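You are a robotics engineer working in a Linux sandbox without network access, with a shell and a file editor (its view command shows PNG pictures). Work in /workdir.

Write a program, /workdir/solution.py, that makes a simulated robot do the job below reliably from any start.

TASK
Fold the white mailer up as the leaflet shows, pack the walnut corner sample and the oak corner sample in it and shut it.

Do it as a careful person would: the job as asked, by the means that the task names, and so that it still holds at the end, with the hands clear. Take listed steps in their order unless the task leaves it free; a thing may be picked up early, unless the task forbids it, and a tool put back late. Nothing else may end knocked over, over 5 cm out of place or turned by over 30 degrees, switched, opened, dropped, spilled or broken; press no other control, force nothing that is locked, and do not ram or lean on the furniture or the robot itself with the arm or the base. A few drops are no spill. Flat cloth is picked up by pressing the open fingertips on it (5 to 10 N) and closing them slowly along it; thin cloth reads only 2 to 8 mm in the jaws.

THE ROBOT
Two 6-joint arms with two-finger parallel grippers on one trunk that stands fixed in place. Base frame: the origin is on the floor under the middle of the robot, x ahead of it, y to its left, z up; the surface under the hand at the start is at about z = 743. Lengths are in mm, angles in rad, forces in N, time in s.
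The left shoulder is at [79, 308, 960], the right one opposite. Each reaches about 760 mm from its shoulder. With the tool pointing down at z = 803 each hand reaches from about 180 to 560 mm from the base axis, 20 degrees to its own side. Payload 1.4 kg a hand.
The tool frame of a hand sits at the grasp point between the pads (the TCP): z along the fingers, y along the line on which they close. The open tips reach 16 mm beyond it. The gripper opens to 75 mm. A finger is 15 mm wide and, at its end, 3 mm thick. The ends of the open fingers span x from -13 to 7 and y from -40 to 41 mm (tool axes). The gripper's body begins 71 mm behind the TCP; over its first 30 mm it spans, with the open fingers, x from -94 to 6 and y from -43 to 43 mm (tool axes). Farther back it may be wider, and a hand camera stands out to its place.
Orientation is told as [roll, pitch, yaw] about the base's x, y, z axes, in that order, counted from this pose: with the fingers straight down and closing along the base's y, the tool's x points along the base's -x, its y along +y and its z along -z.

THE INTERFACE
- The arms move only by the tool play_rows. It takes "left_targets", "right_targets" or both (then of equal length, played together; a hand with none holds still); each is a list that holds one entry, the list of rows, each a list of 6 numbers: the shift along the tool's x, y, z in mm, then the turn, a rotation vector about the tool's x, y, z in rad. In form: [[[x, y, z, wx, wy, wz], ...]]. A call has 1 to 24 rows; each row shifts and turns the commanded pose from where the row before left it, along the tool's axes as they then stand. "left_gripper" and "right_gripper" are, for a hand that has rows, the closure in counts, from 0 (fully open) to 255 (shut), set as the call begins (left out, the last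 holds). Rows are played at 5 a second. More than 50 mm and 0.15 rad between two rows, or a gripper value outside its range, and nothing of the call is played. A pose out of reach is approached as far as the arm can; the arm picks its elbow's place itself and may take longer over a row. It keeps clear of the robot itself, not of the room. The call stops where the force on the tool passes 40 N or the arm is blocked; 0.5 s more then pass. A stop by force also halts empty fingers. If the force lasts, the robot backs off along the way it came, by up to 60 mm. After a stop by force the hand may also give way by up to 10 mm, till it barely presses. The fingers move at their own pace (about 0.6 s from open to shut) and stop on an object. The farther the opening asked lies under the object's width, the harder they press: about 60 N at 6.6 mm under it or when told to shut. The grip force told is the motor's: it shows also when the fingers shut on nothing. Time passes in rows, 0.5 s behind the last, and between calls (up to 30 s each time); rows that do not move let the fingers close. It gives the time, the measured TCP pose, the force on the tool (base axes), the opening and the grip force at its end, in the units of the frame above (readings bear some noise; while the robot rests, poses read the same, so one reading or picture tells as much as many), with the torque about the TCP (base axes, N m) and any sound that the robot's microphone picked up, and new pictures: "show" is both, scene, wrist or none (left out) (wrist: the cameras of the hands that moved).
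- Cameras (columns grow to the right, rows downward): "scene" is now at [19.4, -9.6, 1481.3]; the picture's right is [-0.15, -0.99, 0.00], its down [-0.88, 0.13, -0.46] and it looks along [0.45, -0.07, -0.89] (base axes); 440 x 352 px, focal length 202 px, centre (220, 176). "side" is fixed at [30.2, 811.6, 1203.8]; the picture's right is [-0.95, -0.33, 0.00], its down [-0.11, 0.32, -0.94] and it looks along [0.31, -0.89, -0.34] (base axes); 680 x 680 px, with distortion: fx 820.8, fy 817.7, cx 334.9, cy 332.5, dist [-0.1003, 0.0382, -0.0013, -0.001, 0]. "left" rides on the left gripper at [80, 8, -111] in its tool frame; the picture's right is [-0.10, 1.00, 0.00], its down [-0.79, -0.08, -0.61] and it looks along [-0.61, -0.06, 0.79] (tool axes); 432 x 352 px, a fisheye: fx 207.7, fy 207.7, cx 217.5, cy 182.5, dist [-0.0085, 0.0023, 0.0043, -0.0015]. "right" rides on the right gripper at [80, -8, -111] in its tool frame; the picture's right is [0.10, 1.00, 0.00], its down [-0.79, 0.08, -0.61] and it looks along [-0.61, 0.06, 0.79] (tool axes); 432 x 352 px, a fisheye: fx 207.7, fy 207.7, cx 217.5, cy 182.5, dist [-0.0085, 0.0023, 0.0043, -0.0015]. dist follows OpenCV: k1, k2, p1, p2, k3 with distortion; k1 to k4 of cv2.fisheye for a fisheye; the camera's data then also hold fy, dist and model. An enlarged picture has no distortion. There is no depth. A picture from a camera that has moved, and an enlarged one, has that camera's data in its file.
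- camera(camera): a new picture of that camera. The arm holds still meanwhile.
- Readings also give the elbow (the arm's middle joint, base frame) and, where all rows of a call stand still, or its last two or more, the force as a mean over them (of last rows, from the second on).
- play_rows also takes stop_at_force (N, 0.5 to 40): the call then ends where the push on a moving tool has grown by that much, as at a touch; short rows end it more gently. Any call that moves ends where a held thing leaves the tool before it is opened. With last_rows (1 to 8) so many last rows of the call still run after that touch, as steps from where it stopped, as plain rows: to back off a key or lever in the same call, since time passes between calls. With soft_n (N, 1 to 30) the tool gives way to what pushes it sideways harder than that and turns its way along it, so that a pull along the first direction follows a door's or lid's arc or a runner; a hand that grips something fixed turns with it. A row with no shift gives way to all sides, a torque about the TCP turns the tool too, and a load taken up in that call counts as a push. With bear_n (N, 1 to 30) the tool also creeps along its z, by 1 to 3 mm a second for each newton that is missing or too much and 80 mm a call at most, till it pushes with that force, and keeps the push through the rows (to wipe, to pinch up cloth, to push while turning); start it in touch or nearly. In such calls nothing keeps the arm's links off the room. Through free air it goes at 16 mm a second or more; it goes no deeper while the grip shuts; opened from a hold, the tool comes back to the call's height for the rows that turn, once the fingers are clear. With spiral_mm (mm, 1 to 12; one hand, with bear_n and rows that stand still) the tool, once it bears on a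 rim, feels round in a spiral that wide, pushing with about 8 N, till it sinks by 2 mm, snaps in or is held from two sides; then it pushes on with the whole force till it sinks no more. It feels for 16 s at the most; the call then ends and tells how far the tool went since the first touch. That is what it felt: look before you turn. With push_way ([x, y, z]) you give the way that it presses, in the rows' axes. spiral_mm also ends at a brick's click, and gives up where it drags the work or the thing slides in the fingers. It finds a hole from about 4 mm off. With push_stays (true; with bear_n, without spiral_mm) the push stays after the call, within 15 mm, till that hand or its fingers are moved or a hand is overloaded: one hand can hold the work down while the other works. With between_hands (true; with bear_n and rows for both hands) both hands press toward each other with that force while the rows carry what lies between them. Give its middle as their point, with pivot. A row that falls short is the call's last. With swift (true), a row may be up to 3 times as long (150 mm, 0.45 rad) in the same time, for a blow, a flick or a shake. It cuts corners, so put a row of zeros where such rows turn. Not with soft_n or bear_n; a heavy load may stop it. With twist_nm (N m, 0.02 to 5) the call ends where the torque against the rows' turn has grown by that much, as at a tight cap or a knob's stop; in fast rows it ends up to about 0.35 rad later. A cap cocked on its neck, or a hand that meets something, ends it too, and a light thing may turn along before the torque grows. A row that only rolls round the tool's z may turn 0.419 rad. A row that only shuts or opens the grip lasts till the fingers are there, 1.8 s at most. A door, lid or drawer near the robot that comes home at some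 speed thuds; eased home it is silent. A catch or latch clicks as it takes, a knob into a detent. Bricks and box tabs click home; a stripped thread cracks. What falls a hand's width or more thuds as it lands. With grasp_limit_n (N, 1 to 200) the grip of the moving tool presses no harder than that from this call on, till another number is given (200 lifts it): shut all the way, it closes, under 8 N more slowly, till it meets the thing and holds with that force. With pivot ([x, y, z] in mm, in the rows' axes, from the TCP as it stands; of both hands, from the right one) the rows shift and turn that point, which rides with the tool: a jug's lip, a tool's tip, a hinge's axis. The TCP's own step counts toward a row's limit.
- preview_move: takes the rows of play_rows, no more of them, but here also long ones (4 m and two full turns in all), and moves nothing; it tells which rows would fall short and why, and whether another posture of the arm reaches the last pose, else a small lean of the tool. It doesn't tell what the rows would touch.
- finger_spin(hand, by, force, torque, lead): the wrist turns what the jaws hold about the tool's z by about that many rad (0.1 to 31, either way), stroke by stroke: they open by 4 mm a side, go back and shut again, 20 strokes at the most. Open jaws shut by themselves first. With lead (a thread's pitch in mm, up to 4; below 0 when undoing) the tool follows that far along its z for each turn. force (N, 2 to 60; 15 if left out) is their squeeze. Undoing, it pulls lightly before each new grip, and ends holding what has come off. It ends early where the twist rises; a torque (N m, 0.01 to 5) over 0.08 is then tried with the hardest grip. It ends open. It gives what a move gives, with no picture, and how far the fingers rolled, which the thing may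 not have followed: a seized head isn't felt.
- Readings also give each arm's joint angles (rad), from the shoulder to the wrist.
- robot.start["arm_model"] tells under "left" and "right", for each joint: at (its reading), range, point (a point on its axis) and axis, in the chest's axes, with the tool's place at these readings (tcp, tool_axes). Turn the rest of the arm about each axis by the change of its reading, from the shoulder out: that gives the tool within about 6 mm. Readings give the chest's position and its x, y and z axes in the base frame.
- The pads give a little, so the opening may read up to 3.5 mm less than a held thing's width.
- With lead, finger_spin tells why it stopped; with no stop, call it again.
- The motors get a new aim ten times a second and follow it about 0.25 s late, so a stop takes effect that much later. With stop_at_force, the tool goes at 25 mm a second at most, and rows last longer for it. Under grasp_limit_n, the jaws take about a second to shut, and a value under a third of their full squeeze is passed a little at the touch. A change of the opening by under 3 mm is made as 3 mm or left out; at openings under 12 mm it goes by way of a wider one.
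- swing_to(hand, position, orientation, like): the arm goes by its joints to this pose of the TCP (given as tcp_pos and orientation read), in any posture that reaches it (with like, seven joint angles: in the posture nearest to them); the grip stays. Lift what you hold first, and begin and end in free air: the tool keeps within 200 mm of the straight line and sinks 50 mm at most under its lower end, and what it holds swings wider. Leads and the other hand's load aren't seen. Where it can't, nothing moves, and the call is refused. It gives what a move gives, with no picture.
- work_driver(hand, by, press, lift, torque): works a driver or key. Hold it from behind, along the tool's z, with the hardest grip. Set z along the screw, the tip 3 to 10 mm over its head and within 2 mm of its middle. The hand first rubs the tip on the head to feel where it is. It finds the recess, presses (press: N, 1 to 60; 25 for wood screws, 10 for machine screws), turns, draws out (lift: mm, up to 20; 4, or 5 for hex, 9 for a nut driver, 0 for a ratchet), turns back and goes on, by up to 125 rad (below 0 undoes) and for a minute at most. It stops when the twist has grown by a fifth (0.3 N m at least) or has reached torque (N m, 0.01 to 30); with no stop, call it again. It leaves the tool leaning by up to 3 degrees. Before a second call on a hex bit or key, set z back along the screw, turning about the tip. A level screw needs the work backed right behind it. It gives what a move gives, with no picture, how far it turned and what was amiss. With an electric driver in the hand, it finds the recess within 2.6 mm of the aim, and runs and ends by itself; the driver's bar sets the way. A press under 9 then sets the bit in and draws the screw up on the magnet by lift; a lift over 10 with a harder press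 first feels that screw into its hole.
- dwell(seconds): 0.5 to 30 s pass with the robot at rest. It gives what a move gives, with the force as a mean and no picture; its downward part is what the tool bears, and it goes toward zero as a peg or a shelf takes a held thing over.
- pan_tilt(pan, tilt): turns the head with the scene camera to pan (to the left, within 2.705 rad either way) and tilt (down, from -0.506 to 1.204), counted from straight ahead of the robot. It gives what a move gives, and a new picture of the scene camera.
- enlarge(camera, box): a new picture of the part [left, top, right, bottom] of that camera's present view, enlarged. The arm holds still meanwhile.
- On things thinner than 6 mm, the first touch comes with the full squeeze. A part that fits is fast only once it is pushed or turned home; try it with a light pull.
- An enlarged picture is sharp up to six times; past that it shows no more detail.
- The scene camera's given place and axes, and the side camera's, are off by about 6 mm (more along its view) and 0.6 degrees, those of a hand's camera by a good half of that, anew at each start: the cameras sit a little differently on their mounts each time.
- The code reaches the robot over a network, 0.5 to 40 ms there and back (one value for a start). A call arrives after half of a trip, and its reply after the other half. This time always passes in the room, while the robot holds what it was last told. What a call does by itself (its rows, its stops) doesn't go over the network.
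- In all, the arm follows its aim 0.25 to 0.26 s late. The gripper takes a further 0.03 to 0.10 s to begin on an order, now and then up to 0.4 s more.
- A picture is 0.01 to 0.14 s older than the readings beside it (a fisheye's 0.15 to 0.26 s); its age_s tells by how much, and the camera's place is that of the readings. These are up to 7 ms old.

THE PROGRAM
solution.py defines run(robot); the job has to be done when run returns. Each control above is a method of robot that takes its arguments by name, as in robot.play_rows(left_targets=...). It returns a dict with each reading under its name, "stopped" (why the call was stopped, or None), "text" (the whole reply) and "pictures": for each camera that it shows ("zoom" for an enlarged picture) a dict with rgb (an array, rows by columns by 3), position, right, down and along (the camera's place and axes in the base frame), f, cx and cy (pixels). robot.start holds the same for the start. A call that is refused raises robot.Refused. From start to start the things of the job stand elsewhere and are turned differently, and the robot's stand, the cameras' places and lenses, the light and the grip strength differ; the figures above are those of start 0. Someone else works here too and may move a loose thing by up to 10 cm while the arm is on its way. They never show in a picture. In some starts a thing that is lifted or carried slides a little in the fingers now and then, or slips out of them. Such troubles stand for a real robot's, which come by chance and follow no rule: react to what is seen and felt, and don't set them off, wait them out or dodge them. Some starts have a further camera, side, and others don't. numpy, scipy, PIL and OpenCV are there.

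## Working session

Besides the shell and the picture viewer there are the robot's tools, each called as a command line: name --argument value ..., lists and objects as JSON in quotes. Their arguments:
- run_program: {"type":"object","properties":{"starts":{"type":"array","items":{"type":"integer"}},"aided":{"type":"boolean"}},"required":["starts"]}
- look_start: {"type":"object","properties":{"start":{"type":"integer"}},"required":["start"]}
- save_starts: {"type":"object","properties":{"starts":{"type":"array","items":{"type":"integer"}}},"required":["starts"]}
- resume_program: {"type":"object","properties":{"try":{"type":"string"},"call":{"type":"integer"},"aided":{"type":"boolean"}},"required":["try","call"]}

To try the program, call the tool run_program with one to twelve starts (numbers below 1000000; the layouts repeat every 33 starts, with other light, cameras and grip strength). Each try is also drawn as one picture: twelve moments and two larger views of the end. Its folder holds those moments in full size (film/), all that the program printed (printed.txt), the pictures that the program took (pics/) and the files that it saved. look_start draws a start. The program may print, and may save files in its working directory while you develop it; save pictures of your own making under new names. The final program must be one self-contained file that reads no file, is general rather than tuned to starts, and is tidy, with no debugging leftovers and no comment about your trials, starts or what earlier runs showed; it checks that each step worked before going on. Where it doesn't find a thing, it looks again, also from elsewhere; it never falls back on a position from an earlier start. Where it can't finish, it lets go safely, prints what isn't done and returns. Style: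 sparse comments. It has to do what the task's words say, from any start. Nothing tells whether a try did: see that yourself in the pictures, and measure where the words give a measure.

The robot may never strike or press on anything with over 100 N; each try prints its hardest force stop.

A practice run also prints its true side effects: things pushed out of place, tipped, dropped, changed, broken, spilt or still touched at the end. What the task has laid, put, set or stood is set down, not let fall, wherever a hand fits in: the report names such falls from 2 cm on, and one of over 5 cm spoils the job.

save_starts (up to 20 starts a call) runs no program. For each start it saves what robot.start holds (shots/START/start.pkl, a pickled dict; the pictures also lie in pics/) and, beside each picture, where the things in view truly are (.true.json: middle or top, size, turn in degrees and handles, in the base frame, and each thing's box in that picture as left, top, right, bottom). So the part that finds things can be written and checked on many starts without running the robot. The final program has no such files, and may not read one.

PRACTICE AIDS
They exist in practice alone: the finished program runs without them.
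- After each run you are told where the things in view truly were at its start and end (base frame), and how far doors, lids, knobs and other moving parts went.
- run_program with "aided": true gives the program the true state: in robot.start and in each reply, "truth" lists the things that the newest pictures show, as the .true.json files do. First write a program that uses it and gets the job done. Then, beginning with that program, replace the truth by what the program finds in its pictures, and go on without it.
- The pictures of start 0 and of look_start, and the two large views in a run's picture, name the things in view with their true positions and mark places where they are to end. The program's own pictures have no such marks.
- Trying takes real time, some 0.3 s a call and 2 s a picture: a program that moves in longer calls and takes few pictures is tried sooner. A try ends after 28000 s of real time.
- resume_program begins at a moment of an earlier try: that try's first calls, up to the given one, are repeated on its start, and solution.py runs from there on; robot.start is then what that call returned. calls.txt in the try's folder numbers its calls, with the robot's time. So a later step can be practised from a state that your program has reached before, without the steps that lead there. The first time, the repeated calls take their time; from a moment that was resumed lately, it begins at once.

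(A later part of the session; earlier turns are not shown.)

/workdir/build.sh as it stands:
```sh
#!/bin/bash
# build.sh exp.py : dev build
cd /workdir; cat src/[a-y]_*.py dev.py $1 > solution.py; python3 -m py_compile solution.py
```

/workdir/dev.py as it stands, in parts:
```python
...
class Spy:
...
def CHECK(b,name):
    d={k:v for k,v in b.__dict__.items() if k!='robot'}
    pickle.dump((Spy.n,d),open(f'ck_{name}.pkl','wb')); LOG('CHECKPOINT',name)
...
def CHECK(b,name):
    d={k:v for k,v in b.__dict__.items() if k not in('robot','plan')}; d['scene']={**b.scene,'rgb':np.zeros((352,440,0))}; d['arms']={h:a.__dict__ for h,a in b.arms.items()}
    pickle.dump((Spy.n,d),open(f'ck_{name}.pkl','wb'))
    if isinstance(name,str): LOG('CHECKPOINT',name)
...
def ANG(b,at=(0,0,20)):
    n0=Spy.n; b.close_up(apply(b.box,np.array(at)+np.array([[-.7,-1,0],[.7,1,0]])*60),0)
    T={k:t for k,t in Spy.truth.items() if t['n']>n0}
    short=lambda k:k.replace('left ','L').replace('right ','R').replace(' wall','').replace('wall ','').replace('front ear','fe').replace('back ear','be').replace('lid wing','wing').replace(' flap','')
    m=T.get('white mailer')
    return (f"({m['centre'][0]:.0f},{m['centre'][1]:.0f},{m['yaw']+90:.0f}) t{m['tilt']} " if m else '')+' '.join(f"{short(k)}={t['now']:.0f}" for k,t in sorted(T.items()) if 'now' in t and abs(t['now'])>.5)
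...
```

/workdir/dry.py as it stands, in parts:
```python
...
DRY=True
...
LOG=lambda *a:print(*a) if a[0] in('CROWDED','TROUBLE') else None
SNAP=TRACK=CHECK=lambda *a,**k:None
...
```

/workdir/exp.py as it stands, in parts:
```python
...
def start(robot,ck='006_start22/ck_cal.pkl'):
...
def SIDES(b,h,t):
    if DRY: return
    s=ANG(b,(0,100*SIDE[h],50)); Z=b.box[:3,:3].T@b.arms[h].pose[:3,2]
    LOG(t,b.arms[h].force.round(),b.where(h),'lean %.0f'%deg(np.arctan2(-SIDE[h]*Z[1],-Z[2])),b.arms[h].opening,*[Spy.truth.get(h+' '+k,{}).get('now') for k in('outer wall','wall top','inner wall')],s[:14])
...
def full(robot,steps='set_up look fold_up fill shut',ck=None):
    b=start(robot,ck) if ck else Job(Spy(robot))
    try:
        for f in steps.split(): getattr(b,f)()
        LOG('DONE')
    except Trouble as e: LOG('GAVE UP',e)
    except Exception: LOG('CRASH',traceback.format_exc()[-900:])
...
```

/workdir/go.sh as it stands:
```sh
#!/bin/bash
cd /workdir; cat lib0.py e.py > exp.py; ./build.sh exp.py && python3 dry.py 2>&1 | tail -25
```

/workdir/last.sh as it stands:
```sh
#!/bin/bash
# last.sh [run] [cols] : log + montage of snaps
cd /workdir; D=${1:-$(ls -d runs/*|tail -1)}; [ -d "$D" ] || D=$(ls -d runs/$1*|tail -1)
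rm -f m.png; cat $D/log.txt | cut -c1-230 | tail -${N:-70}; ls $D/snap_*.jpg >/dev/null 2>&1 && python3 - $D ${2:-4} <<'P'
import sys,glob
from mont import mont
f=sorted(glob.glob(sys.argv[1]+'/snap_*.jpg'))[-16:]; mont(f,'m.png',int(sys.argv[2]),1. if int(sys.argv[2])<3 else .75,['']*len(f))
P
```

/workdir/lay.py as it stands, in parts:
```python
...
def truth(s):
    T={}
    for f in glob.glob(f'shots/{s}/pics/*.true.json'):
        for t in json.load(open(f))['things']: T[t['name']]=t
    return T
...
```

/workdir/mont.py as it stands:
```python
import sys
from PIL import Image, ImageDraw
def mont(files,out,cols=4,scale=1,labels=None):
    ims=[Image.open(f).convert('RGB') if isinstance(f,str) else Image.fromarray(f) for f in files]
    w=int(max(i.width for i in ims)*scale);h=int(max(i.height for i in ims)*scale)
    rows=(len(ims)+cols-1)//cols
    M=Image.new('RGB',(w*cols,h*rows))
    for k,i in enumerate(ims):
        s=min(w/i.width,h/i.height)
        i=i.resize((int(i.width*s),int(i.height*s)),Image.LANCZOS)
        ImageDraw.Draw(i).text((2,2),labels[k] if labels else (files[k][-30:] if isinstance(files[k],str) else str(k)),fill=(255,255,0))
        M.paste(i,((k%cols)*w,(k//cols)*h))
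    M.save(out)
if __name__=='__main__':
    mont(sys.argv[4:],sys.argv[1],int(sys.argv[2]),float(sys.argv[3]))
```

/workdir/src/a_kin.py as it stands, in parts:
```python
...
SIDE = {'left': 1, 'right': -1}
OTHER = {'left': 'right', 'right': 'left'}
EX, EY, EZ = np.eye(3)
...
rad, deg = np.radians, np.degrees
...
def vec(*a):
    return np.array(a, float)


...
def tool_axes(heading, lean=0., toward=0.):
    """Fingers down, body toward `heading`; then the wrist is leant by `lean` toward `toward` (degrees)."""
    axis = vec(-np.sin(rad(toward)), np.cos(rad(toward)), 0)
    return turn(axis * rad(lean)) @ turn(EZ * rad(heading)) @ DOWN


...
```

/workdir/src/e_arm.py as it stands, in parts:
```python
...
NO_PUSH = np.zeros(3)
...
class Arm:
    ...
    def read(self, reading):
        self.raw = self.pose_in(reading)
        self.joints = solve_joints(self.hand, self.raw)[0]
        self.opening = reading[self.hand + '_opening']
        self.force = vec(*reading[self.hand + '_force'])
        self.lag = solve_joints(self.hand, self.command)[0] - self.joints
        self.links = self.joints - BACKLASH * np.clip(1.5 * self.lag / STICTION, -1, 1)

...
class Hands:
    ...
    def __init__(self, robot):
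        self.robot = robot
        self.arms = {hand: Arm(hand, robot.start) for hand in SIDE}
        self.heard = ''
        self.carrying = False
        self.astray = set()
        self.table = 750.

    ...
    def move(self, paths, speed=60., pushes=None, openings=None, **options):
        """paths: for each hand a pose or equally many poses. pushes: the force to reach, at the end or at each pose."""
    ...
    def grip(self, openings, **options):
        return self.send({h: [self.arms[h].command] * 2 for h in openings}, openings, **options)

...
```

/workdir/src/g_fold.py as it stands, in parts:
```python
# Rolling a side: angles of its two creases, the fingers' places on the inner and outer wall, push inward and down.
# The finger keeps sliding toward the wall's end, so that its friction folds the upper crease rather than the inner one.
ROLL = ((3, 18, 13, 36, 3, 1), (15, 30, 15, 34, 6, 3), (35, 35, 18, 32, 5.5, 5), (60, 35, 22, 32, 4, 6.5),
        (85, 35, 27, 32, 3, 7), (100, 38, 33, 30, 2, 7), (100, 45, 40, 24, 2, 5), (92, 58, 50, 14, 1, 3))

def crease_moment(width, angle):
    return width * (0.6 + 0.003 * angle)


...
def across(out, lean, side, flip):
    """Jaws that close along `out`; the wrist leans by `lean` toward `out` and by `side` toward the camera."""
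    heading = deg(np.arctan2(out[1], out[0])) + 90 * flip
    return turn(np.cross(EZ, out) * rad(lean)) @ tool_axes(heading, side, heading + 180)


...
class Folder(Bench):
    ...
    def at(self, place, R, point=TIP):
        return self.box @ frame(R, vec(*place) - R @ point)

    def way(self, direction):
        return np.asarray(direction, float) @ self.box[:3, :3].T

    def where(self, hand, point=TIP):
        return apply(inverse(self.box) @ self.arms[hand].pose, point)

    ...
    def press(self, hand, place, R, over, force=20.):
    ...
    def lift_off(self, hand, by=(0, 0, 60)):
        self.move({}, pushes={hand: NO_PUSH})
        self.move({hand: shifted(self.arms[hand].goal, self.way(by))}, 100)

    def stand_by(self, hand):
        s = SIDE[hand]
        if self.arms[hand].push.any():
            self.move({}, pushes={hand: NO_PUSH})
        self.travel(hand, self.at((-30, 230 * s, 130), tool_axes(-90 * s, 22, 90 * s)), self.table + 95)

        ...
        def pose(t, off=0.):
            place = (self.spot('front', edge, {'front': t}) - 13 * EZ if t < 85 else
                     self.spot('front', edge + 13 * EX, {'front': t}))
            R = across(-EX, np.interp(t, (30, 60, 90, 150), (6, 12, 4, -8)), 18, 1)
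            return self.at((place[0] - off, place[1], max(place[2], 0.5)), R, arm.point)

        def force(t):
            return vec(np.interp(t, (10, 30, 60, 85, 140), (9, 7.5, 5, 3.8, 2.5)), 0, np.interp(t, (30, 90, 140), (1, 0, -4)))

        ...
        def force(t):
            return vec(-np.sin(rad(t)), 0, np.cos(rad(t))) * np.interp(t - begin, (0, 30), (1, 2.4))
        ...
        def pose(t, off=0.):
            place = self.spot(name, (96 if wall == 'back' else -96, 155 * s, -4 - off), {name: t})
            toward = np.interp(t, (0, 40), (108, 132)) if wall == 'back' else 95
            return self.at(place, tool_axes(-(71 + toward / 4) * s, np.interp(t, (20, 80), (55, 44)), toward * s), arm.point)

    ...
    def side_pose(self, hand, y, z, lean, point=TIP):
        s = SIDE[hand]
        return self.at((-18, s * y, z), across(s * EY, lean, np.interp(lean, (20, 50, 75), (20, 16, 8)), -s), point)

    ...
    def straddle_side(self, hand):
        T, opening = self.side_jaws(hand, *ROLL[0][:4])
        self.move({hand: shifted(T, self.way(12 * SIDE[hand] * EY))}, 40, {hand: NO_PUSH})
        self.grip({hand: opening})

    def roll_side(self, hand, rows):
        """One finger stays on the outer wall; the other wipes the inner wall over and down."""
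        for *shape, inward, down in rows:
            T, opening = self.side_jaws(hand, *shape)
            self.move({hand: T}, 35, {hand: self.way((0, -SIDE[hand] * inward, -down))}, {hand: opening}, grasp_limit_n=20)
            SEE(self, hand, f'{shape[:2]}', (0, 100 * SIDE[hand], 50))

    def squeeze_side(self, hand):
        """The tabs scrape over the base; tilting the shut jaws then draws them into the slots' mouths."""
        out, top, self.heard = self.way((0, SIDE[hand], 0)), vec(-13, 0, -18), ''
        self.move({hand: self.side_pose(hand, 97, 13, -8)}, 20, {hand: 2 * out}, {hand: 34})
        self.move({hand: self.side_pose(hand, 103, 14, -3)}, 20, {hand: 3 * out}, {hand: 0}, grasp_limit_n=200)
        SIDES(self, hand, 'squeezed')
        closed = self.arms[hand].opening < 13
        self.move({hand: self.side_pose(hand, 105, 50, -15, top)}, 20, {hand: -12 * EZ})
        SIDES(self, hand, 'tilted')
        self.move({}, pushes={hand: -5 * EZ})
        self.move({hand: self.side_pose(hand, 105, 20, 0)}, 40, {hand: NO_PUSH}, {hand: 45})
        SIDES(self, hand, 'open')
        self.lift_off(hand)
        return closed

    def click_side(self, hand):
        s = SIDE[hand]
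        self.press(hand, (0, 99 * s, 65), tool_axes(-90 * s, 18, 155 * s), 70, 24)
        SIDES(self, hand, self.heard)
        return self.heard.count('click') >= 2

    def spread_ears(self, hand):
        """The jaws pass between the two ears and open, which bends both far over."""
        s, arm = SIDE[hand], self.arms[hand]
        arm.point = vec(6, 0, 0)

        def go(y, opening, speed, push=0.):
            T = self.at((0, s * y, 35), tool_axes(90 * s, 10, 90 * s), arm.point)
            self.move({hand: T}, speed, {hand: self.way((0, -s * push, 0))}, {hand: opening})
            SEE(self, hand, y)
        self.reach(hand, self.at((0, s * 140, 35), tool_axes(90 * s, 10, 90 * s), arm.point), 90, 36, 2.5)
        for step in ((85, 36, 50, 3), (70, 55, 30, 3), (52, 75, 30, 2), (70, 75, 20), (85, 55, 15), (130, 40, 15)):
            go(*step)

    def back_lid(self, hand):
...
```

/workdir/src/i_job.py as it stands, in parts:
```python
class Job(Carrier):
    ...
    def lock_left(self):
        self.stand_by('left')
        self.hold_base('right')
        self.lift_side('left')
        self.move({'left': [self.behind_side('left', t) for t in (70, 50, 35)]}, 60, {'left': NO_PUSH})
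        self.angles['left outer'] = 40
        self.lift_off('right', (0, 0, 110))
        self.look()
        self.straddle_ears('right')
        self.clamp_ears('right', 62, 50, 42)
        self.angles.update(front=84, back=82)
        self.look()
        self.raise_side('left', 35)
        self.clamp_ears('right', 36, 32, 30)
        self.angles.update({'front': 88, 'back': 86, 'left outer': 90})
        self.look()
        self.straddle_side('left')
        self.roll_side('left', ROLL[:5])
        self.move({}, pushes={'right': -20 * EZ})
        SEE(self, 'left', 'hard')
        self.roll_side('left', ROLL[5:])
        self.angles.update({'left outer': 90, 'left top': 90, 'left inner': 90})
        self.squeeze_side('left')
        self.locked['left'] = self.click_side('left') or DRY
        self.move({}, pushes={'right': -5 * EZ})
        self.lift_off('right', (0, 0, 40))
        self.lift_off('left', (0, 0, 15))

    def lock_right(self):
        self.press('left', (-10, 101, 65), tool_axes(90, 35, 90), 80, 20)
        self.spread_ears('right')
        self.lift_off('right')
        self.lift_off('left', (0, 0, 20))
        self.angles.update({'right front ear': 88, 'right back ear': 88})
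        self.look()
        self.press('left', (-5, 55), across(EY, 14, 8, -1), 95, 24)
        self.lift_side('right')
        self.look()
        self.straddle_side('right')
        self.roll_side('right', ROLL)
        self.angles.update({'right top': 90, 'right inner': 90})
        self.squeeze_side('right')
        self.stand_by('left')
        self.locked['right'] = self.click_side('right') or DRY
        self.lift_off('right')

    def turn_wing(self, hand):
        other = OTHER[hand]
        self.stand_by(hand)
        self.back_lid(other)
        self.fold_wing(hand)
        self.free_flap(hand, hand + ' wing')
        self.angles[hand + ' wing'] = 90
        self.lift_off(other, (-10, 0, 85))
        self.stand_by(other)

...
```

```bash
cd /workdir && cat > e.py <<'EOF'
PALM=vec(6,0,-71)
def seat_pose(b,hand,z,lean,y=104):
    s=SIDE[hand]
    return b.at((-36,s*y,z),across(s*EY,lean,47,-s),PALM)
def run(robot):
    b=start(robot,'104_start3/ck_520.pkl')
    def st(l):
        if DRY: return
        s=ANG(b,(0,60,50)); Z=b.box[:3,:3].T@b.arms[L].pose[:3,1]
        LOG(l,*[Spy.truth[k]['now'] for k in ('back wall','front wall','left outer wall','left wall top','left inner wall')],b.arms[L].force.round(),b.where(L,PALM),b.where(L),'lean %.0f'%deg(np.arcsin(Z[2])),b.arms[L].opening,s[:18])
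    globals()['SEE']=lambda *a:None
    b.straddle_side(L); b.roll_side(L,ROLL[:5]); st('5')
    b.move({}, pushes={'right': -20 * EZ})
    b.roll_side(L,ROLL[5:]); st('8')
    b.angles.update({'left outer': 90, 'left top': 90, 'left inner': 90})
    out=b.way((0,1,0))
    b.move({L: b.side_pose(L, 97, 16, -8)}, 20, {L: 2 * out}, {L: 34}); st('34')
    b.grip({R:36})
    if not DRY: SNAP(b,'1 astride',at=(0,80,50),half=160)
    b.move({L:seat_pose(b,L,78,-4,98)},40,openings={L:24}); st('turned')
    b.move({L:seat_pose(b,L,76,-4,101)},20,openings={L:0},grasp_limit_n=11); st('light')
    if not DRY: SNAP(b,'2 light',at=(0,80,50),half=160)
    b.arms[L].point=PALM
    b.move({L:seat_pose(b,L,68,-4,101)},20,{L:-15*EZ}); st('15')
    b.move({},pushes={L:-25*EZ}); st('25')
    b.move({L:seat_pose(b,L,66,-14,101)},20); st('tilt')
    if not DRY: SNAP(b,'3 tilt',at=(0,80,50),half=160)
EOF
./go.sh; cat dry.py | head -60
```

```text
dry ok
# dry run of solution.py: ideal arms, prints tight spots
import sys,traceback
src=open('/workdir/solution.py').read().replace("open('log.txt','w')","open('/dev/null','w')")
exec(compile(src,'/workdir/solution.py','exec'))
DRY=True
class _R: start={'pictures':{}}; Refused=Exception; dwell=lambda *a,**k:{}
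LOG=lambda *a:print(*a) if a[0] in('CROWDED','TROUBLE') else None
SNAP=TRACK=CHECK=lambda *a,**k:None
TRUE=ANG=lambda *a,**k:''
def _send(s,poses,openings=None,**k):
    for h,P in poses.items():
        a=s.arms[h]; B=a.balls(a.pose_at(solve_joints(h,P[-1])[0])); d=(slab_distance(B[:,:3])-B[:,3]).min()
        if d<22: print('CMD slab %.0f'%d,h,[f'{f.name}:{f.lineno}' for f in traceback.extract_stack()[1:-3]])
    for h,P in poses.items(): a=s.arms[h]; a.command=P[-1]; a.joints=a.links=a.aim.copy()
    for h,o in (openings or {}).items(): s.arms[h].opening=o if o!=35 else 60
    return {'left_grasp_force':0,'right_grasp_force':0,'text':'','stopped':None}
Hands.send=_send; Hands.settle=lambda *a,**k:None
_re=Hands.reachable; _seen=[]
def re_(s,h,T):
    P=_re(s,h,T); _seen.append((h,deg(turn_vector((inverse(T)@P)[:3,:3])),P)); return P
Hands.reachable=re_
_move=Hands.move
def mv(s,*a,**k):
    _seen.clear(); g0={h:s.arms[h].goal for h in SIDE}; out=_move(s,*a,**k)
    P={h:[T for g,_,T in _seen if g==h] for h in SIDE}; n=max(map(len,P.values()))
    g=min(gap(*[s.arms[h].balls(P[h][i] if P[h] else g0[h]) for h in SIDE]) for i in range(n))
    h,w,T=max(_seen,key=lambda x:np.linalg.norm(x[1]))
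    if np.linalg.norm(w)>4 or g<30: print('TIGHT',[f'{f.name}:{f.lineno}' for f in traceback.extract_stack()[1:-1]][-3:],h,'relax',w.round(),'gap %.0f'%g,apply(inverse(s.box)@T,TIP).round())
    if len(sys.argv)>1:
        key='>'.join(f.name for f in traceback.extract_stack()[1:-1] if f.name not in('until','<lambda>','fold_up','<module>','full','reach','stroke'))
        for h in SIDE:
            for T in P[h]:
                for x in touch(s,h,T,s.arms[h].opening,lim=LIM).replace(' ear','ear').split():
                    k,d=x.split(':')
                    if re.search(PAT,k) and int(d)<HITS.setdefault((key,h),{}).get(k,99): HITS[key,h][k]=int(d)
    return out
HITS={}; LIM=10; PAT='(palm|neck|cam|arm)/|/(lid|tuck|.wing)'
Hands.move=mv
if len(sys.argv)>1:
    b=start(_R(),sys.argv[1]+'.pkl'); exec(sys.argv[2])
    for k,v in HITS.items(): print(*k,' '.join(f'{a}:{d}' for a,d in v.items()))
else: run(_R())
print('dry ok')
```

resume_program --try "104_start3" --call 520 --aided true

```text
start 3: the program ran to its end; ended at 821 s after 30 calls; force stops 0; side effects: sample mailer left side is still touched; sample mailer left inner is still touched; sample mailer right front ear is still touched; sample mailer right back ear is still touched; sample mailer left roll is still touched; picture: runs/106_start3/film.png
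truly, at the start (base frame, mm): white mailer middle [444.0, -123.0, 746.0], turned -95.0 degrees; walnut corner sample middle [709.0, 222.0, 754.0], turned -22.0 degrees; white mailer inside top [448.0, -124.0, 747.0], turned -95.0 degrees; oak corner sample middle [451.0, -505.0, 754.0], turned -139.0 degrees; white mailer right front ear middle [336.0, -249.0, 746.0], turned to -0.0 degrees (shut 90.0, open 0.0); white mailer front wall middle [347.0, -115.0, 746.0], turned to 0.0 degrees (shut 90.0, open 0.0); white mailer right outer wall middle [431.0, -263.0, 746.0], turned to 0.0 degrees (shut 90.0, open 0.0); white mailer right wall top middle [428.0, -298.0, 746.0], turned to -0.0 degrees (shut 90.0, open 0.0); white mailer right inner wall middle [425.0, -332.0, 746.0], turned to -0.0 degrees (shut 90.0, open 0.0); white mailer right back ear middle [528.0, -266.0, 746.0], turned to 0.0 degrees (shut 90.0, open 0.0); white mailer back wall middle [542.0, -132.0, 746.0], turned to 0.0 degrees (shut 90.0, open 0.0); packing work board middle [550.0, -233.0, 740.0], turned -95.0 degrees; white mailer left front ear middle [360.0, 20.0, 746.0], turned to -0.0 degrees (shut 90.0, open 0.0); shirt mount middle [562.0, 532.0, 743.0], turned -101.0 degrees; white mailer left outer wall middle [457.0, 16.0, 746.0], turned to 0.0 degrees (shut 90.0, open 0.0); white mailer left wall top middle [460.0, 51.0, 746.0], turned to -0.0 degrees (shut 90.0, open 0.0)
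truly, at the end (base frame, mm): white mailer middle [435.0, -16.0, 746.0], turned -92.0 degrees; walnut corner sample middle [312.0, -419.0, 754.0], turned 0.0 degrees; white mailer inside top [439.0, -16.0, 747.0], turned -92.0 degrees; oak corner sample middle [451.0, -504.0, 754.0], turned -139.0 degrees; white mailer left outer wall middle [439.0, 93.0, 778.0], turned to 90.1 degrees (shut 90.0, open 0.0); white mailer left inner wall middle [439.0, 86.0, 780.0], turned to 110.9 degrees (shut 90.0, open 0.0); white mailer left wall top middle [439.0, 89.0, 810.0], turned to 69.1 degrees (shut 90.0, open 0.0); white mailer left front ear middle [404.0, 91.0, 775.0], turned to 89.7 degrees (shut 90.0, open 0.0); white mailer right back ear middle [476.0, -102.0, 776.0], turned to 131.4 degrees (shut 90.0, open 0.0); white mailer right front ear middle [392.0, -103.0, 776.0], turned to 121.1 degrees (shut 90.0, open 0.0); white mailer back wall middle [501.0, -18.0, 778.0], turned to 91.2 degrees (shut 90.0, open 0.0); white mailer front wall middle [370.0, -13.0, 777.0], turned to 91.4 degrees (shut 90.0, open 0.0); white mailer lid middle [500.0, -18.0, 874.0], turned to -0.5 degrees (shut 90.0, open 0.0); white mailer right outer wall middle [430.0, -155.0, 746.0], turned to 0.7 degrees (shut 90.0, open 0.0); white mailer right lid wing middle [495.0, -138.0, 875.0], turned to 0.0 degrees (shut 90.0, open 0.0); white mailer left lid wing middle [505.0, 102.0, 875.0], turned to -2.2 degrees (shut 90.0, open 0.0)
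truly, parts that move: white mailer right front ear turns from 90 (shut) to 0 (open) degrees: -0 at the start, -0 to 121.1 on the way, 121.1 at the end; white mailer front wall turns from 90 (shut) to 0 (open) degrees: 0 at the start, 0 to 91.4 on the way, 91.4 at the end; white mailer right outer wall turns from 90 (shut) to 0 (open) degrees: 0 at the start, 0 to 0.8 on the way, 0.7 at the end; white mailer right wall top turns from 90 (shut) to 0 (open) degrees: -0 at the start, -0 to -0 on the way, -0 at the end; white mailer right inner wall turns from 90 (shut) to 0 (open) degrees: -0 at the start, -0 to -0 on the way, -0 at the end; white mailer right back ear turns from 90 (shut) to 0 (open) degrees: 0 at the start, 0 to 131.4 on the way, 131.4 at the end; white mailer back wall turns from 90 (shut) to 0 (open) degrees: 0 at the start, 0 to 92 on the way, 91.2 at the end; white mailer left front ear turns from 90 (shut) to 0 (open) degrees: -0 at the start, -0 to 90 on the way, 89.7 at the end
```

```bash
cd /workdir && ./last.sh
```

```text
[527] STOPPED stopped in row 4 (left hand): the held thing left the tool; the comman [0.1, -0.8, 1.7] [-0.4, -0.2, 0.8]
[529] 5 91.4 90.4 90.0 69.1 53.5 [1. 2. 1.] [-51.7 135.2 110.7] [-18.2  92.5  42.4] lean -32 37.4 (435,-15,-2) t0 ba
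[534] 8 91.4 91.3 89.8 69.6 81.9 [-0.  2.  6.] [-55.9 106.3  95.7] [-21.5  91.5  16.9] lean -11 34.9 (435,-15,-2) t0 ba
[536] 34 91.4 91.3 89.8 69.5 90.4 [-5.  4.  2.] [-55.8  87.   94.3] [-21.4  97.2  14.8] lean 7 34.3 (435,-15,-2) t0 ba
[538] SNAP 1 astride
[540] turned 91.0 91.4 89.5 66.3 105.5 [-1. -2.  3.] [-45.3  99.8  73.7] [ 19.7 104.1  15.8] lean 5 23.9 (435,-15,-2) t0 ba
[542] light 91.1 91.4 90.3 66.2 113.6 [-2. -3.  7.] [-40.3 102.   72.7] [ 26.3 105.2  16.5] lean 4 10.8 (435,-16,-2) t0 ba
[543] SNAP 2 light
[545] 15 91.2 91.4 90.3 66.5 113.4 [-4.  1. 22.] [-41.6 101.6  68.1] [ 25.1 104.3  11.9] lean 4 10.7 (435,-16,-2) t0 ba
[547] 25 91.2 91.4 90.2 67.4 112.5 [-4.  1. 31.] [-45.9 103.8  61. ] [ 19.4 107.1   3.4] lean 4 10.8 (435,-16,-2) t0 ba
[549] tilt 91.2 91.4 90.1 69.1 110.9 [-7.  4. 30.] [-43.7  96.6  61.4] [ 21.9 108.7   5.2] lean 13 18.8 (435,-16,-2) t0 ba
[550] SNAP 3 tilt
```

View /workdir/m.png

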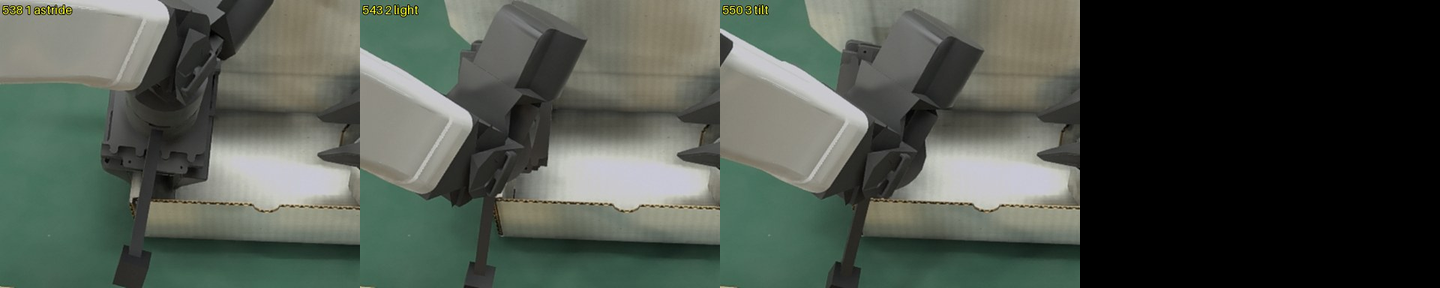

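```bash
cd /workdir
cat > e.py <<'EOF'
ROLL=((3,18,13,36,3,1),(20,25,12,33,6.5,3),(45,28,11,29,7,8),(75,28,10,25,5,14),(100,28,10,23,3,20),(100,36,20,25,2,8),(100,42,32,26,2,6),(100,48,40,22,2,5),(92,58,50,14,1,3))
def run(robot):
    b=start(robot,'104_start3/ck_520.pkl')
    def st(l):
        if DRY: return
        s=ANG(b,(0,60,50)); Z=b.box[:3,:3].T@b.arms[L].pose[:3,1]
        LOG(l,*[Spy.truth[k]['now'] for k in ('back wall','front wall','left outer wall','left wall top','left inner wall')],b.arms[L].force.round(),b.where(L),'lean %.0f'%deg(np.arcsin(-Z[2])),b.arms[L].opening,s[:18])
    globals()['SEE']=lambda b,h,l,*a:st(l)
    b.straddle_side(L); b.roll_side(L,ROLL)
    b.angles.update({'left outer': 90, 'left top': 90, 'left inner': 90})
    hand=L; self=b
    out, top, self.heard = self.way((0, SIDE[hand], 0)), vec(-13, 0, -18), ''
    self.move({hand: self.side_pose(hand, 97, 13, -8)}, 20, {hand: 2 * out}, {hand: 34}); st('34')
    self.move({hand: self.side_pose(hand, 103, 14, -3)}, 20, {hand: 3 * out}, {hand: 0}, grasp_limit_n=200); st('squeezed')
    self.move({}, pushes={R:-2*EZ},openings={R:35}); st('unloaded')
    self.move({hand: self.side_pose(hand, 105, 50, -15, top)}, 20, {hand: -12 * EZ}); st('tilted')
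    if not DRY: CHECK(b,Spy.n)
EOF
./go.sh
```

```text
dry ok
```

resume_program --try "104_start3" --call 520 --aided true

```text
start 3: the program ran to its end; ended at 816 s after 29 calls; force stops 0; side effects: sample mailer left side is still touched; sample mailer left inner is still touched; sample mailer right front ear is still touched; sample mailer right back ear is still touched; picture: runs/107_start3/film.png
truly, at the start (base frame, mm): white mailer middle [444.0, -123.0, 746.0], turned -95.0 degrees; walnut corner sample middle [709.0, 222.0, 754.0], turned -22.0 degrees; white mailer inside top [448.0, -124.0, 747.0], turned -95.0 degrees; oak corner sample middle [451.0, -505.0, 754.0], turned -139.0 degrees; white mailer right front ear middle [336.0, -249.0, 746.0], turned to -0.0 degrees (shut 90.0, open 0.0); white mailer front wall middle [347.0, -115.0, 746.0], turned to 0.0 degrees (shut 90.0, open 0.0); white mailer right outer wall middle [431.0, -263.0, 746.0], turned to 0.0 degrees (shut 90.0, open 0.0); white mailer right wall top middle [428.0, -298.0, 746.0], turned to -0.0 degrees (shut 90.0, open 0.0); white mailer right inner wall middle [425.0, -332.0, 746.0], turned to -0.0 degrees (shut 90.0, open 0.0); white mailer right back ear middle [528.0, -266.0, 746.0], turned to 0.0 degrees (shut 90.0, open 0.0); white mailer back wall middle [542.0, -132.0, 746.0], turned to 0.0 degrees (shut 90.0, open 0.0); packing work board middle [550.0, -233.0, 740.0], turned -95.0 degrees; white mailer left front ear middle [360.0, 20.0, 746.0], turned to -0.0 degrees (shut 90.0, open 0.0); shirt mount middle [562.0, 532.0, 743.0], turned -101.0 degrees; white mailer left outer wall middle [457.0, 16.0, 746.0], turned to 0.0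 degrees (shut 90.0, open 0.0); white mailer left wall top middle [460.0, 51.0, 746.0], turned to -0.0 degrees (shut 90.0, open 0.0)
truly, at the end (base frame, mm): white mailer middle [436.0, -17.0, 747.0], turned -93.0 degrees; walnut corner sample middle [312.0, -419.0, 754.0], turned 0.0 degrees; white mailer inside top [440.0, -17.0, 748.0], turned -93.0 degrees; oak corner sample middle [451.0, -504.0, 754.0], turned -139.0 degrees; white mailer left front ear middle [405.0, 89.0, 777.0], turned to 90.0 degrees (shut 90.0, open 0.0); white mailer left outer wall middle [442.0, 91.0, 779.0], turned to 90.5 degrees (shut 90.0, open 0.0); white mailer left inner wall middle [441.0, 84.0, 780.0], turned to 100.8 degrees (shut 90.0, open 0.0); white mailer left wall top middle [442.0, 87.0, 811.0], turned to 79.6 degrees (shut 90.0, open 0.0); white mailer right back ear middle [475.0, -106.0, 776.0], turned to 126.6 degrees (shut 90.0, open 0.0); white mailer right front ear middle [393.0, -107.0, 777.0], turned to 117.1 degrees (shut 90.0, open 0.0); white mailer back wall middle [502.0, -20.0, 778.0], turned to 91.1 degrees (shut 90.0, open 0.0); white mailer front wall middle [371.0, -14.0, 779.0], turned to 90.9 degrees (shut 90.0, open 0.0); white mailer lid middle [503.0, -20.0, 874.0], turned to -1.0 degrees (shut 90.0, open 0.0); white mailer right outer wall middle [430.0, -157.0, 747.0], turned to 0.8 degrees (shut 90.0, open 0.0); white mailer right lid wing middle [497.0, -141.0, 875.0], turned to 0.0 degrees (shut 90.0, open 0.0); white mailer left lid wing middle [509.0, 100.0, 876.0], turned to -2.2 degrees (shut 90.0, open 0.0)
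truly, parts that move: white mailer right front ear turns from 90 (shut) to 0 (open) degrees: -0 at the start, -0 to 117.1 on the way, 117.1 at the end; white mailer front wall turns from 90 (shut) to 0 (open) degrees: 0 at the start, 0 to 90.9 on the way, 90.9 at the end; white mailer right outer wall turns from 90 (shut) to 0 (open) degrees: 0 at the start, 0 to 0.8 on the way, 0.8 at the end; white mailer right wall top turns from 90 (shut) to 0 (open) degrees: -0 at the start, -0 to -0 on the way, -0 at the end; white mailer right inner wall turns from 90 (shut) to 0 (open) degrees: -0 at the start, -0 to -0 on the way, -0 at the end; white mailer right back ear turns from 90 (shut) to 0 (open) degrees: 0 at the start, 0 to 127.2 on the way, 126.6 at the end; white mailer back wall turns from 90 (shut) to 0 (open) degrees: 0 at the start, 0 to 91.9 on the way, 91.1 at the end; white mailer left front ear turns from 90 (shut) to 0 (open) degrees: -0 at the start, -0 to 90 on the way, 90 at the end
```

```bash
cd /workdir && cat runs/$(ls runs | tail -1)/log.txt
```

```text
[524] [3, 18] 91.8 90.1 90.4 3.2 20.4 [2. 6. 3.] [-18.  107.7  55.7] lean 84 46.6 (435,-15,-2) t0 ba
[526] [20, 25] 91.8 90.2 90.4 11.0 29.8 [-3.  6. -1.] [-17.5 104.2  56.1] lean 77 46.6 (435,-15,-2) t0 ba
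[528] [45, 28] 91.6 90.2 90.4 25.1 37.4 [5. 7. 3.] [-16.9 103.1  52.2] lean 70 46.9 (435,-15,-2) t0 ba
[530] [75, 28] 91.4 90.3 90.3 67.5 40.2 [5. 3. 8.] [-16.7 100.4  41.7] lean 64 43.8 (435,-15,-2) t0 ba
[532] [100, 28] 91.2 90.3 89.0 97.9 23.7 [ 4.  2. 15.] [-17.  101.7  36.9] lean 62 39.4 (435,-15,-2) t0 ba
[534] [100, 36] 91.2 90.3 89.0 98.0 37.5 [5. 2. 3.] [-17.2  98.7  36.3] lean 45 33.4 (435,-15,-2) t0 ba
[535] STOPPED stopped in row 4 (left hand): the held thing left the tool; the comman [0.2, -0.1, 1.6] [0.4, -0.1, 0.2]
[537] [100, 42] 91.2 90.4 89.0 98.1 44.9 [ 1.  3. -0.] [-18.   94.8  32.3] lean 23 30.7 (435,-15,-2) t0 ba
[539] [100, 48] 91.2 90.4 89.1 98.1 52.4 [-5.  7.  6.] [-18.5  93.5  24.3] lean 14 30.8 (435,-15,-2) t0 ba
[541] [92, 58] 91.2 90.4 89.1 98.0 52.0 [-3.  4.  4.] [-20.3  91.6  17.1] lean 12 35.0 (435,-15,-2) t0 ba
[543] 34 91.2 90.4 89.1 98.1 62.1 [-6.  5.  2.] [-20.   98.3  14. ] lean -7 34.4 (435,-15,-2) t0 ba
[545] squeezed 91.2 90.8 90.3 68.6 111.4 [ 5. -5. -2.] [-17.7 103.9  16.5] lean -2 8.6 (436,-16,-3) t0 ba
[547] unloaded 91.1 90.7 90.3 68.2 111.8 [ 6. -5. -2.] [-17.5 103.5  17.1] lean -2 8.6 (436,-17,-3) t0 ba
[548] TEXT heard: click, click
[549] tilted 91.1 90.9 90.5 79.5 100.8 [-10.  14.  14.] [-19.9 103.9  13.9] lean -8 12.8 (436,-17,-3) t1 ba
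```

```bash
cd /workdir && python3 - <<'EOF'
import re
p='src/g_fold.py'; s=open(p).read()
a=s.index('# The finger keeps sliding'); b=s.index('def crease_moment')
s=s[:a]+'''# The upper crease is folded first and fully, else the tabs would hang over their slots.
ROLL = ((3, 18, 13, 36, 3, 1), (20, 25, 12, 33, 6.5, 3), (45, 28, 11, 29, 7, 8), (75, 28, 10, 25, 5, 14),
        (100, 28, 10, 23, 3, 21), (100, 36, 20, 25, 2, 8), (100, 42, 32, 26, 2, 6), (100, 48, 40, 22, 2, 5),
        (92, 58, 50, 14, 1, 3))


'''+s[b:]
a=s.index('    def squeeze_side'); b=s.index('    def spread_ears')
s=s[:a]+'''    def squeeze_side(self, hand):
        """The tabs scrape over the base; tilting the shut jaws then draws them into the slots."""
        out, other = self.way((0, SIDE[hand], 0)), self.arms[OTHER[hand]]
        hold, opening = other.push, other.opening
        self.move({hand: self.side_pose(hand, 97, 13, -8)}, 20, {hand: 2 * out}, {hand: 34})
        for lean in (-15, -22):
            self.move({hand: self.side_pose(hand, 103, 14, -3)}, 20, {hand: 3 * out}, {hand: 0}, grasp_limit_n=200)
            SIDES(self, hand, 'squeezed')
            self.move({}, pushes={other.hand: hold / 4}, openings={other.hand: opening + 5})
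            self.move({hand: self.side_pose(hand, 105, 50, lean, vec(-13, 0, -18))}, 20, {hand: 0.8 * lean * EZ})
            SIDES(self, hand, 'tilted')
            self.move({}, pushes={hand: -5 * EZ, other.hand: hold}, openings={other.hand: opening})
            self.move({hand: self.side_pose(hand, 105, 20, 0)}, 40, {hand: NO_PUSH}, {hand: 45})
            SIDES(self, hand, 'open')
            if 'click' in self.heard:
                return True

    def seat_side(self, hand):
        s, self.heard = SIDE[hand], ''
        self.straddle_side(hand)
        for attempt in range(4):
            self.roll_side(hand, ROLL[:4:-1] + ROLL[4:] if attempt else ROLL)
            self.angles.update({hand + ' outer': 90, hand + ' top': 90, hand + ' inner': 90})
            if self.squeeze_side(hand) or DRY:
                self.locked[hand] = True
                break
        self.lift_off(hand)

    def press_side(self, hand):
        s = SIDE[hand]
        self.press(hand, (0, 99 * s, 65), tool_axes(-90 * s, 18, 155 * s), 70, 24)
        SIDES(self, hand, self.heard)

'''+s[b:]
s=s.replace("        s, self.heard = SIDE[hand], ''\n        self.straddle","        self.heard = ''\n        self.straddle")
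open(p,'w').write(s)
p='src/i_job.py'; s=open(p).read()
a=s.index("        self.straddle_side('left')"); b=s.index("        self.move({}, pushes={'right': -5 * EZ})")
s=s[:a]+'''        self.seat_side('left')
        if self.locked['left']:
            self.press_side('left')
'''+s[b:]
a=s.index("        self.straddle_side('right')"); b=s.index("    def turn_wing")
s=s[:a]+'''        self.seat_side('right')
        self.stand_by('left')
        if self.locked['right']:
            self.press_side('right')
            self.lift_off('right')

'''+s[b:]
open(p,'w').write(s)
EOF
cat > e.py <<'EOF'
def run(robot): full(robot,'fold_up shut','006_start22/ck_cal.pkl') if DRY else full(robot)
EOF
cp e.py e_full.py; ./go.sh; cat src/h_carry.py
```

```text
CMD slab 21 left ['run:2091', 'full:2076', 'fold_up:1871', 'until:1687', 'lock_left:1825', 'seat_side:1320', 'roll_side:1296']
CROWDED left 260.58535937113993 ['lock_right', 'press', 'reach']
TIGHT ['lock_right:1842', 'seat_side:1322', 'squeeze_side:1308'] right relax [0. 0. 0.] gap 21 [ -18. -104.   14.]
TIGHT ['lock_right:1842', 'seat_side:1322', 'squeeze_side:1310'] left relax [0. 0. 0.] gap 21 [-5. 55.  1.]
TIGHT ['lock_right:1842', 'seat_side:1322', 'squeeze_side:1311'] right relax [0. 0. 0.] gap 28 [ -19. -117.   17.]
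dry ok
# Around the mailer: where the hands pass low over the board, and where they need room above it.
LOW_ZONES = (rectangle((-115, -380), (110, 380)), rectangle((150, 0), (280, 305)))
HIGH_ZONE = np.array([(-130, 0, 0), (-130, -460, 0), (55, -460, 0), (103, -400, 0), (118, -365, 0), (118, 0, 0)])
FAR_LEFT = np.array([(265, 365, 0), (225, 410, 0)])
MIDDLE = vec(70, 0, 0)
CORNERS = np.concatenate([panel[3] for panel in PANELS.values()])


def shoulder_distance(hand, place):
    return np.linalg.norm(place[..., :2] - (60, 300 * SIDE[hand]), axis=-1)


def grasp(heading, lean, along=9., skew=0.):
    """A tool pose in a sample's frame, with the jaws across one of its two legs."""
    R = tool_axes(heading + skew, lean, heading + skew + 180)
    place = vec(along, -27.5, 0) if heading % 180 == 0 else vec(-27.5, along, 0)
    return frame(R, place + 6 * np.sin(rad(lean)) * EZ - R @ TIP)


def slot(heading):
    """A sample's place in the tray; the one that is turned half round from it completes a frame."""
    return flat_pose(2, 19.5 if heading % 360 >= 180 else -19.5, HALF, heading)


class Carrier(Folder):
    """Carries the samples and slides the flat blank."""

    def ease(self, hand, T, things=None):
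        """How well the hand can stand at T and come down to it."""
        ease = min(25, *(200 * self.arms[hand].joints_for(shifted(T, z * EZ))[1] - 6 for z in (0, 50)))
        if things is None or ease < 0:
            return ease
        return min(ease, 10 + self.clearance(hand, T, 60)[1:].min()) - np.sqrt(self.crowding(hand, [shifted(T, 4 * EZ)], 60, things))

    def things_beside(self, index):
        pose = self.samples.pop(index)
        things = cKDTree(self.obstacles())
        self.samples.insert(index, pose)
        return things

    def grasps(self, index):
        """The ways to take a sample: ease, hand, the grasp to close with and the grasp that results."""
        pose, things, ways = self.samples[index], self.things_beside(index), []
        for hand, heading, lean, along, skew in itertools.product(SIDE, range(0, 360, 90), (5, 30, 45), (9, 27), (0, 20, -20)):
            ease = self.ease(hand, pose @ grasp(heading, lean, along, skew), things)
            if ease > -12:
                ways.append((ease - lean / 10 - along / 3 - abs(skew) / 2, hand, grasp(heading, lean, along, skew), grasp(heading, lean, along)))
        return sorted(ways, key=lambda way: -way[0])

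    def pick(self, hand, index, G):
        """Returns False if the sample no longer lies where it was seen."""
        arm, expected = self.arms[hand], self.samples[index]
        arm.point = TIP
        self.reach(hand, shifted(expected @ G, 50 * EZ), 110, 62, 4)
        pose = self.sample_near(self.hand_view(hand), arm.camera, expected, 30)
        if pose is None or apart(pose, expected) > 25:
            return False
        del self.samples[index]
        self.move({hand: [shifted(pose @ G, 28 * EZ), shifted(pose @ G, 2 * EZ)]}, 50)
        self.move({}, pushes={hand: -4 * EZ})
        self.grip({hand: 0}, grasp_limit_n=200)
        LOG('picked', arm.opening, apply(inverse(pose) @ arm.pose, TIP), apart(pose, expected))
        self.check_hold(hand)
        self.carrying = True
        self.move({}, pushes={hand: NO_PUSH})
        return True

    def check_hold(self, hand):
        if not 11 < self.arms[hand].opening < 28:
            raise Trouble('the sample is not in the jaws')

    def set_down(self, hand, T):
        self.settle(hand, within=2)
        self.check_hold(hand)
        self.move({hand: T}, 30)
        self.move({}, pushes={hand: -5 * EZ})
        self.carrying = False
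        self.grip({hand: 38})
        self.move({hand: shifted(T, 35 * EZ)}, 40, {hand: NO_PUSH})

    def shift_sample(self, index, goals):
        """Lays a sample at one of the first goals that a hand can bring it to; False if there is none."""
        pose, things, options = self.samples[index], self.things_beside(index), []
        for first, hand, closing, held in self.grasps(index)[:8]:
            within_reach = (goal for goal in goals if shoulder_distance(hand, goal[:3, 3]) < 590 and self.ease(hand, goal @ held) > 15)
            for rank, goal in enumerate(itertools.islice(within_reach, 0, 120, 4)):
                second, turning = self.ease(hand, goal @ held, things), abs(heading_of(inverse(pose) @ goal))
                if second > 0:
                    options.append((first + second - rank / 5 - turning / 30, hand, closing, held, goal))
        if not options:
            return False
        _, hand, closing, held, goal = max(options, key=lambda option: option[0])
        goal = shifted(goal, (self.ground(goal) - goal[2, 3]) * EZ)
        LOG('shift', hand, pose[:2, 3], goal[:2, 3], _)
        if self.pick(hand, index, closing):
            self.travel(hand, shifted(goal @ held, 10 * EZ), self.table + (100 if self.angles['front'] > 20 else 42), speed=150)
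            self.set_down(hand, goal @ held)
            self.samples.insert(index, goal)
        self.lift_off(hand)
        self.rest(hand)
        return True

    def free_places(self, index, kept_clear):
        """Poses for a sample on the board and outside the mask, the near and roomy ones first."""
        plan, other = self.plan, self.plan.filled([apply(self.samples[1 - index], SAMPLE_OUTLINE)])
        room = np.min([plan.distance(kept_clear) - 8, -self.off_board - 3, self.off_stand - 35, plan.distance(other) - 30], 0)
        spots, places = plan.places[::3, ::3][room[::3, ::3] > 0], []
        for heading in range(0, 360, 30):
            least = plan.read(room, spots[:, None] + apply(flat_pose(0, 0, 0, heading), SAMPLE_TOP)[:, :2]).min(1)
            cost = np.linalg.norm(spots - self.samples[index][:2, 3], axis=1) - 4 * np.minimum(least, 20)
            places += [(c, flat_pose(*spot, self.table, heading)) for c, spot in zip(cost[least > 0], spots[least > 0])]
        return [pose for _, pose in sorted(places, key=lambda place: place[0])]

    def in_the_way(self, kept_clear):
        distance = self.plan.distance(kept_clear)
        return [i for i, pose in enumerate(self.samples) if self.plan.read(distance, apply(pose, SAMPLE_OUTLINE)).min() < -5]

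    def park(self, kept_clear):
        index = min(self.in_the_way(kept_clear), key=lambda i: self.samples[i][1, 3])
        if self.shift_sample(index, self.free_places(index, kept_clear)):
            return
        middle = vec(410, 0.3 * self.box[1, 3], self.table)
        if np.linalg.norm(self.samples[index][:3, 3] - middle) > 40:
            moved = self.shift_sample(index, [flat_pose(*middle, heading) for heading in range(0, 360, 8)])
        else:
            nook = self.plan.distance(self.plan.filled([apply(self.samples[1 - index], SAMPLE_OUTLINE)])) < 0
            moved = self.shift_sample(1 - index, self.free_places(1 - index, kept_clear | nook)[::-1])
        if not moved:
            raise Trouble('there is no place for a sample')

    def in_tray(self, pose):
        corners = apply(inverse(self.box) @ pose, SAMPLE_OUTLINE)
        return corners[:, 0].min() > -55 and corners[:, 0].max() < 68 and np.abs(corners[:, 1]).max() < 90

    def pack(self):
        """Lays one sample into the tray, or first turns it so that it can be taken the right way."""
        outside = [i for i in (0, 1) if not self.in_tray(self.samples[i])]

        def best_hand(index, heading):
            return max((self.ease(hand, self.samples[index] @ grasp(-heading, 30)), hand) for hand in SIDE)

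        def merit(index, heading):
            if len(outside) == 2:
                return min(best_hand(index, heading)[0], 8) + 0.1 * max(-20, best_hand(1 - index, heading + 180)[0])
            other = apply(inverse(self.box) @ self.samples[1 - index], SAMPLE_TOP)
            return min(20, cKDTree(other).query(apply(slot(heading), SAMPLE_TOP))[0].min())

        index, heading = max(itertools.product(outside, range(0, 360, 90)), key=lambda choice: merit(*choice))
        (ease, hand), G = best_hand(index, heading), grasp(-heading, 30)
        LOG('pack', index, heading, hand, ease)
        if ease < 3:
            goals = self.free_places(index, self.plan.filled([apply(self.box, rectangle((-150, -200), (150, 200)))]))[::3]
            if not self.shift_sample(index, [T for T in goals[:300] if self.ease('left' if T[1, 3] > 0 else 'right', T @ G) > 20]):
                raise Trouble('a sample is out of reach')
        elif self.pick(hand, index, G):
            T = self.box @ slot(heading) @ G
            inward = self.way((-8, -0.9 * slot(heading)[1, 3], 0))
            self.travel(hand, shifted(T, inward + 88 * EZ), self.table + 100, speed=150)
            self.settle(hand, within=3)
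            self.check_hold(hand)
            self.move({hand: [shifted(T, inward + 45 * EZ), shifted(T, 30 * EZ)]}, 50)
            self.set_down(hand, T)
            self.samples.insert(index, self.box @ slot(heading))
            self.move({hand: [shifted(T, inward + 50 * EZ), shifted(T, inward + 90 * EZ)]}, 80)
        self.rest(hand)

    def awkwardness(self, pose):
        """How ill a place of the blank suits the arms, the board and what stands on it."""
        (x, y), plan = pose[:2, 3], self.plan
        heading = heading_of(pose) - 3 - 0.05 * y
        borne = apply(pose, [(-75, 110, 0), (-75, -110, 0), (-25, 262, 0), (-25, -262, 0), (-110, 55, 0),
                             (300, 80, 0), (300, -80, 0)])
        overhang = max(0, *plan.read(self.off_board, borne))
        crowded = max(0, 18 - plan.read(self.off_stand, apply(pose, RIM)).min(), -self.off_stand[plan.filled([apply(pose, HIGH_ZONE)]) > 0].min())
        beyond = max(0, 15 - plan.read(self.off_fence, apply(pose, FAR_LEFT)).min())
        ills = vec(x - 388, max(0, 355 - x), y, heading, overhang, crowded, beyond)
        return np.sum((ills / (25, 7, 70, 3.5, 6, 5, 10)) ** 2)

    def work_place(self):
        def pose(x):
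            return flat_pose(x[0], x[1], self.box[2, 3], x[2])
        steps = np.array([(20., 0, 0), (0, 40, 2), (0, 0, 3)])
        return min((pose(climb(lambda x: -self.awkwardness(pose(x)), (380, y, 3), steps)) for y in (-60, 30, 120)), key=self.awkwardness)

    def route(self, goal):
        """Poses of the blank on its way to the goal, clear of the stand."""
        routes = []
        for aside in itertools.product((0, -30, -60), (0, 40, 80, 120)):
            pivot = apply(goal, MIDDLE) + vec(*aside, 0)
            turning = [shifted(T, pivot - apply(T, MIDDLE)) for T in (self.box, goal)]
            for stations in ([self.box, goal], [self.box, *turning, goal]):
                poses = [blend(A, B, t, MIDDLE) for A, B in zip(stations, stations[1:]) for t in
                         np.linspace(0, 1, 2 + int(np.abs(apply(A, CORNERS) - apply(B, CORNERS)).max() / 15))[1:]]
                near = max(0, 12 - min(self.plan.read(self.off_stand, apply(T, RIM)).min() for T in poses))
                routes.append((len(poses) + 5 * near, [self.box] + poses))
        return min(routes, key=lambda route: route[0])[1]

    def peg(self, hand, pose, corner, off=0.):
        """The shut fingers in one of the blank's four hollow corners."""
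        place = apply(pose, corner * (72, 176, 0))
        heading = deg(np.arctan2(place[1] - 300 * SIDE[hand], place[0] - 60))
        lean = np.interp(shoulder_distance(hand, place), (420, 640), (0, 38))
        roll = np.interp(place[0], (230, 310), (1, 0)) * (np.copysign(90, heading) - heading)
        R = tool_axes(heading + roll, lean, heading + 180)
        size = np.abs((pose[:3, :3].T @ R)[:, :2]) @ (7.5, 2.5)
        return frame(R, apply(pose, corner * (vec(64, 168.5, 0) + size + off) - HALF * EZ) + 6 * np.sin(rad(lean)) * EZ - R @ TIP)

    def slide(self, route):
        """Two fingers in opposite corners take the blank along as far as they reach."""
        clockwise, options = heading_of(inverse(route[0]) @ route[-1]) < 0, []
        for x, y in itertools.product((1, -1), repeat=2):
            corners, count = {'left': vec(x, y, 0), 'right': vec(-x, -y, 0)}, 0
            for pose in route:
                pegs = {hand: self.peg(hand, pose, corners[hand]) for hand in SIDE}
                if (min(self.room(hand, T, 0) for hand, T in pegs.items()) < -12 or
                        gap(*(self.arms[hand].balls(T, 0) for hand, T in pegs.items())) < 35):
                    break
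                count += 1
            options.append((count * (1 + 0.5 * ((x * y < 0) == clockwise)), count, corners))
        _, count, corners = max(options, key=lambda option: option[0])
        LOG('slide', count, len(route), corners['left'])
        if count < 2:
            raise Trouble('the mailer is out of reach')

        def pegs(pose, off=0., up=0.):
            return {hand: shifted(self.peg(hand, pose, corners[hand], off), up * EZ) for hand in SIDE}

        for hand, T in pegs(route[0], 13, 14).items():
            self.arms[hand].point = TIP
            self.reach(hand, T, 70, 0, 2.5)
        self.move(pegs(route[0], 13), 25)
        stations = [pegs(route[0], 13)] + [pegs(pose) for pose in route[:count]]
        paths = {hand: [station[hand] for station in stations] for hand in SIDE}
        pushes = {hand: [2.5 * unit(apply(B, TIP) - apply(A, TIP) + 1e-3) - 4 * EZ for A, B in zip(path, path[1:])]
                  for hand, path in paths.items()}
        self.move({}, pushes={hand: pushes[hand][0] for hand in SIDE})
        self.move({hand: path[1:] for hand, path in paths.items()}, 45, pushes)
        for _ in range(3):
            LOG('slid', *[apply(self.arms[h].pose, TIP) - apply(self.arms[h].goal, TIP) for h in SIDE])
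            self.move({}, pushes={hand: arm.push + (apply(arm.goal, TIP) - apply(arm.pose, TIP)) * (0.1, 0.1, 0) + EZ / 2
                                  for hand, arm in self.arms.items()})
        self.box = route[count - 1]
        self.move(pegs(self.box, 6, 2), 30, dict.fromkeys(SIDE, NO_PUSH))
        self.move(pegs(self.box, 8, 50), 80)
        self.rest()
```

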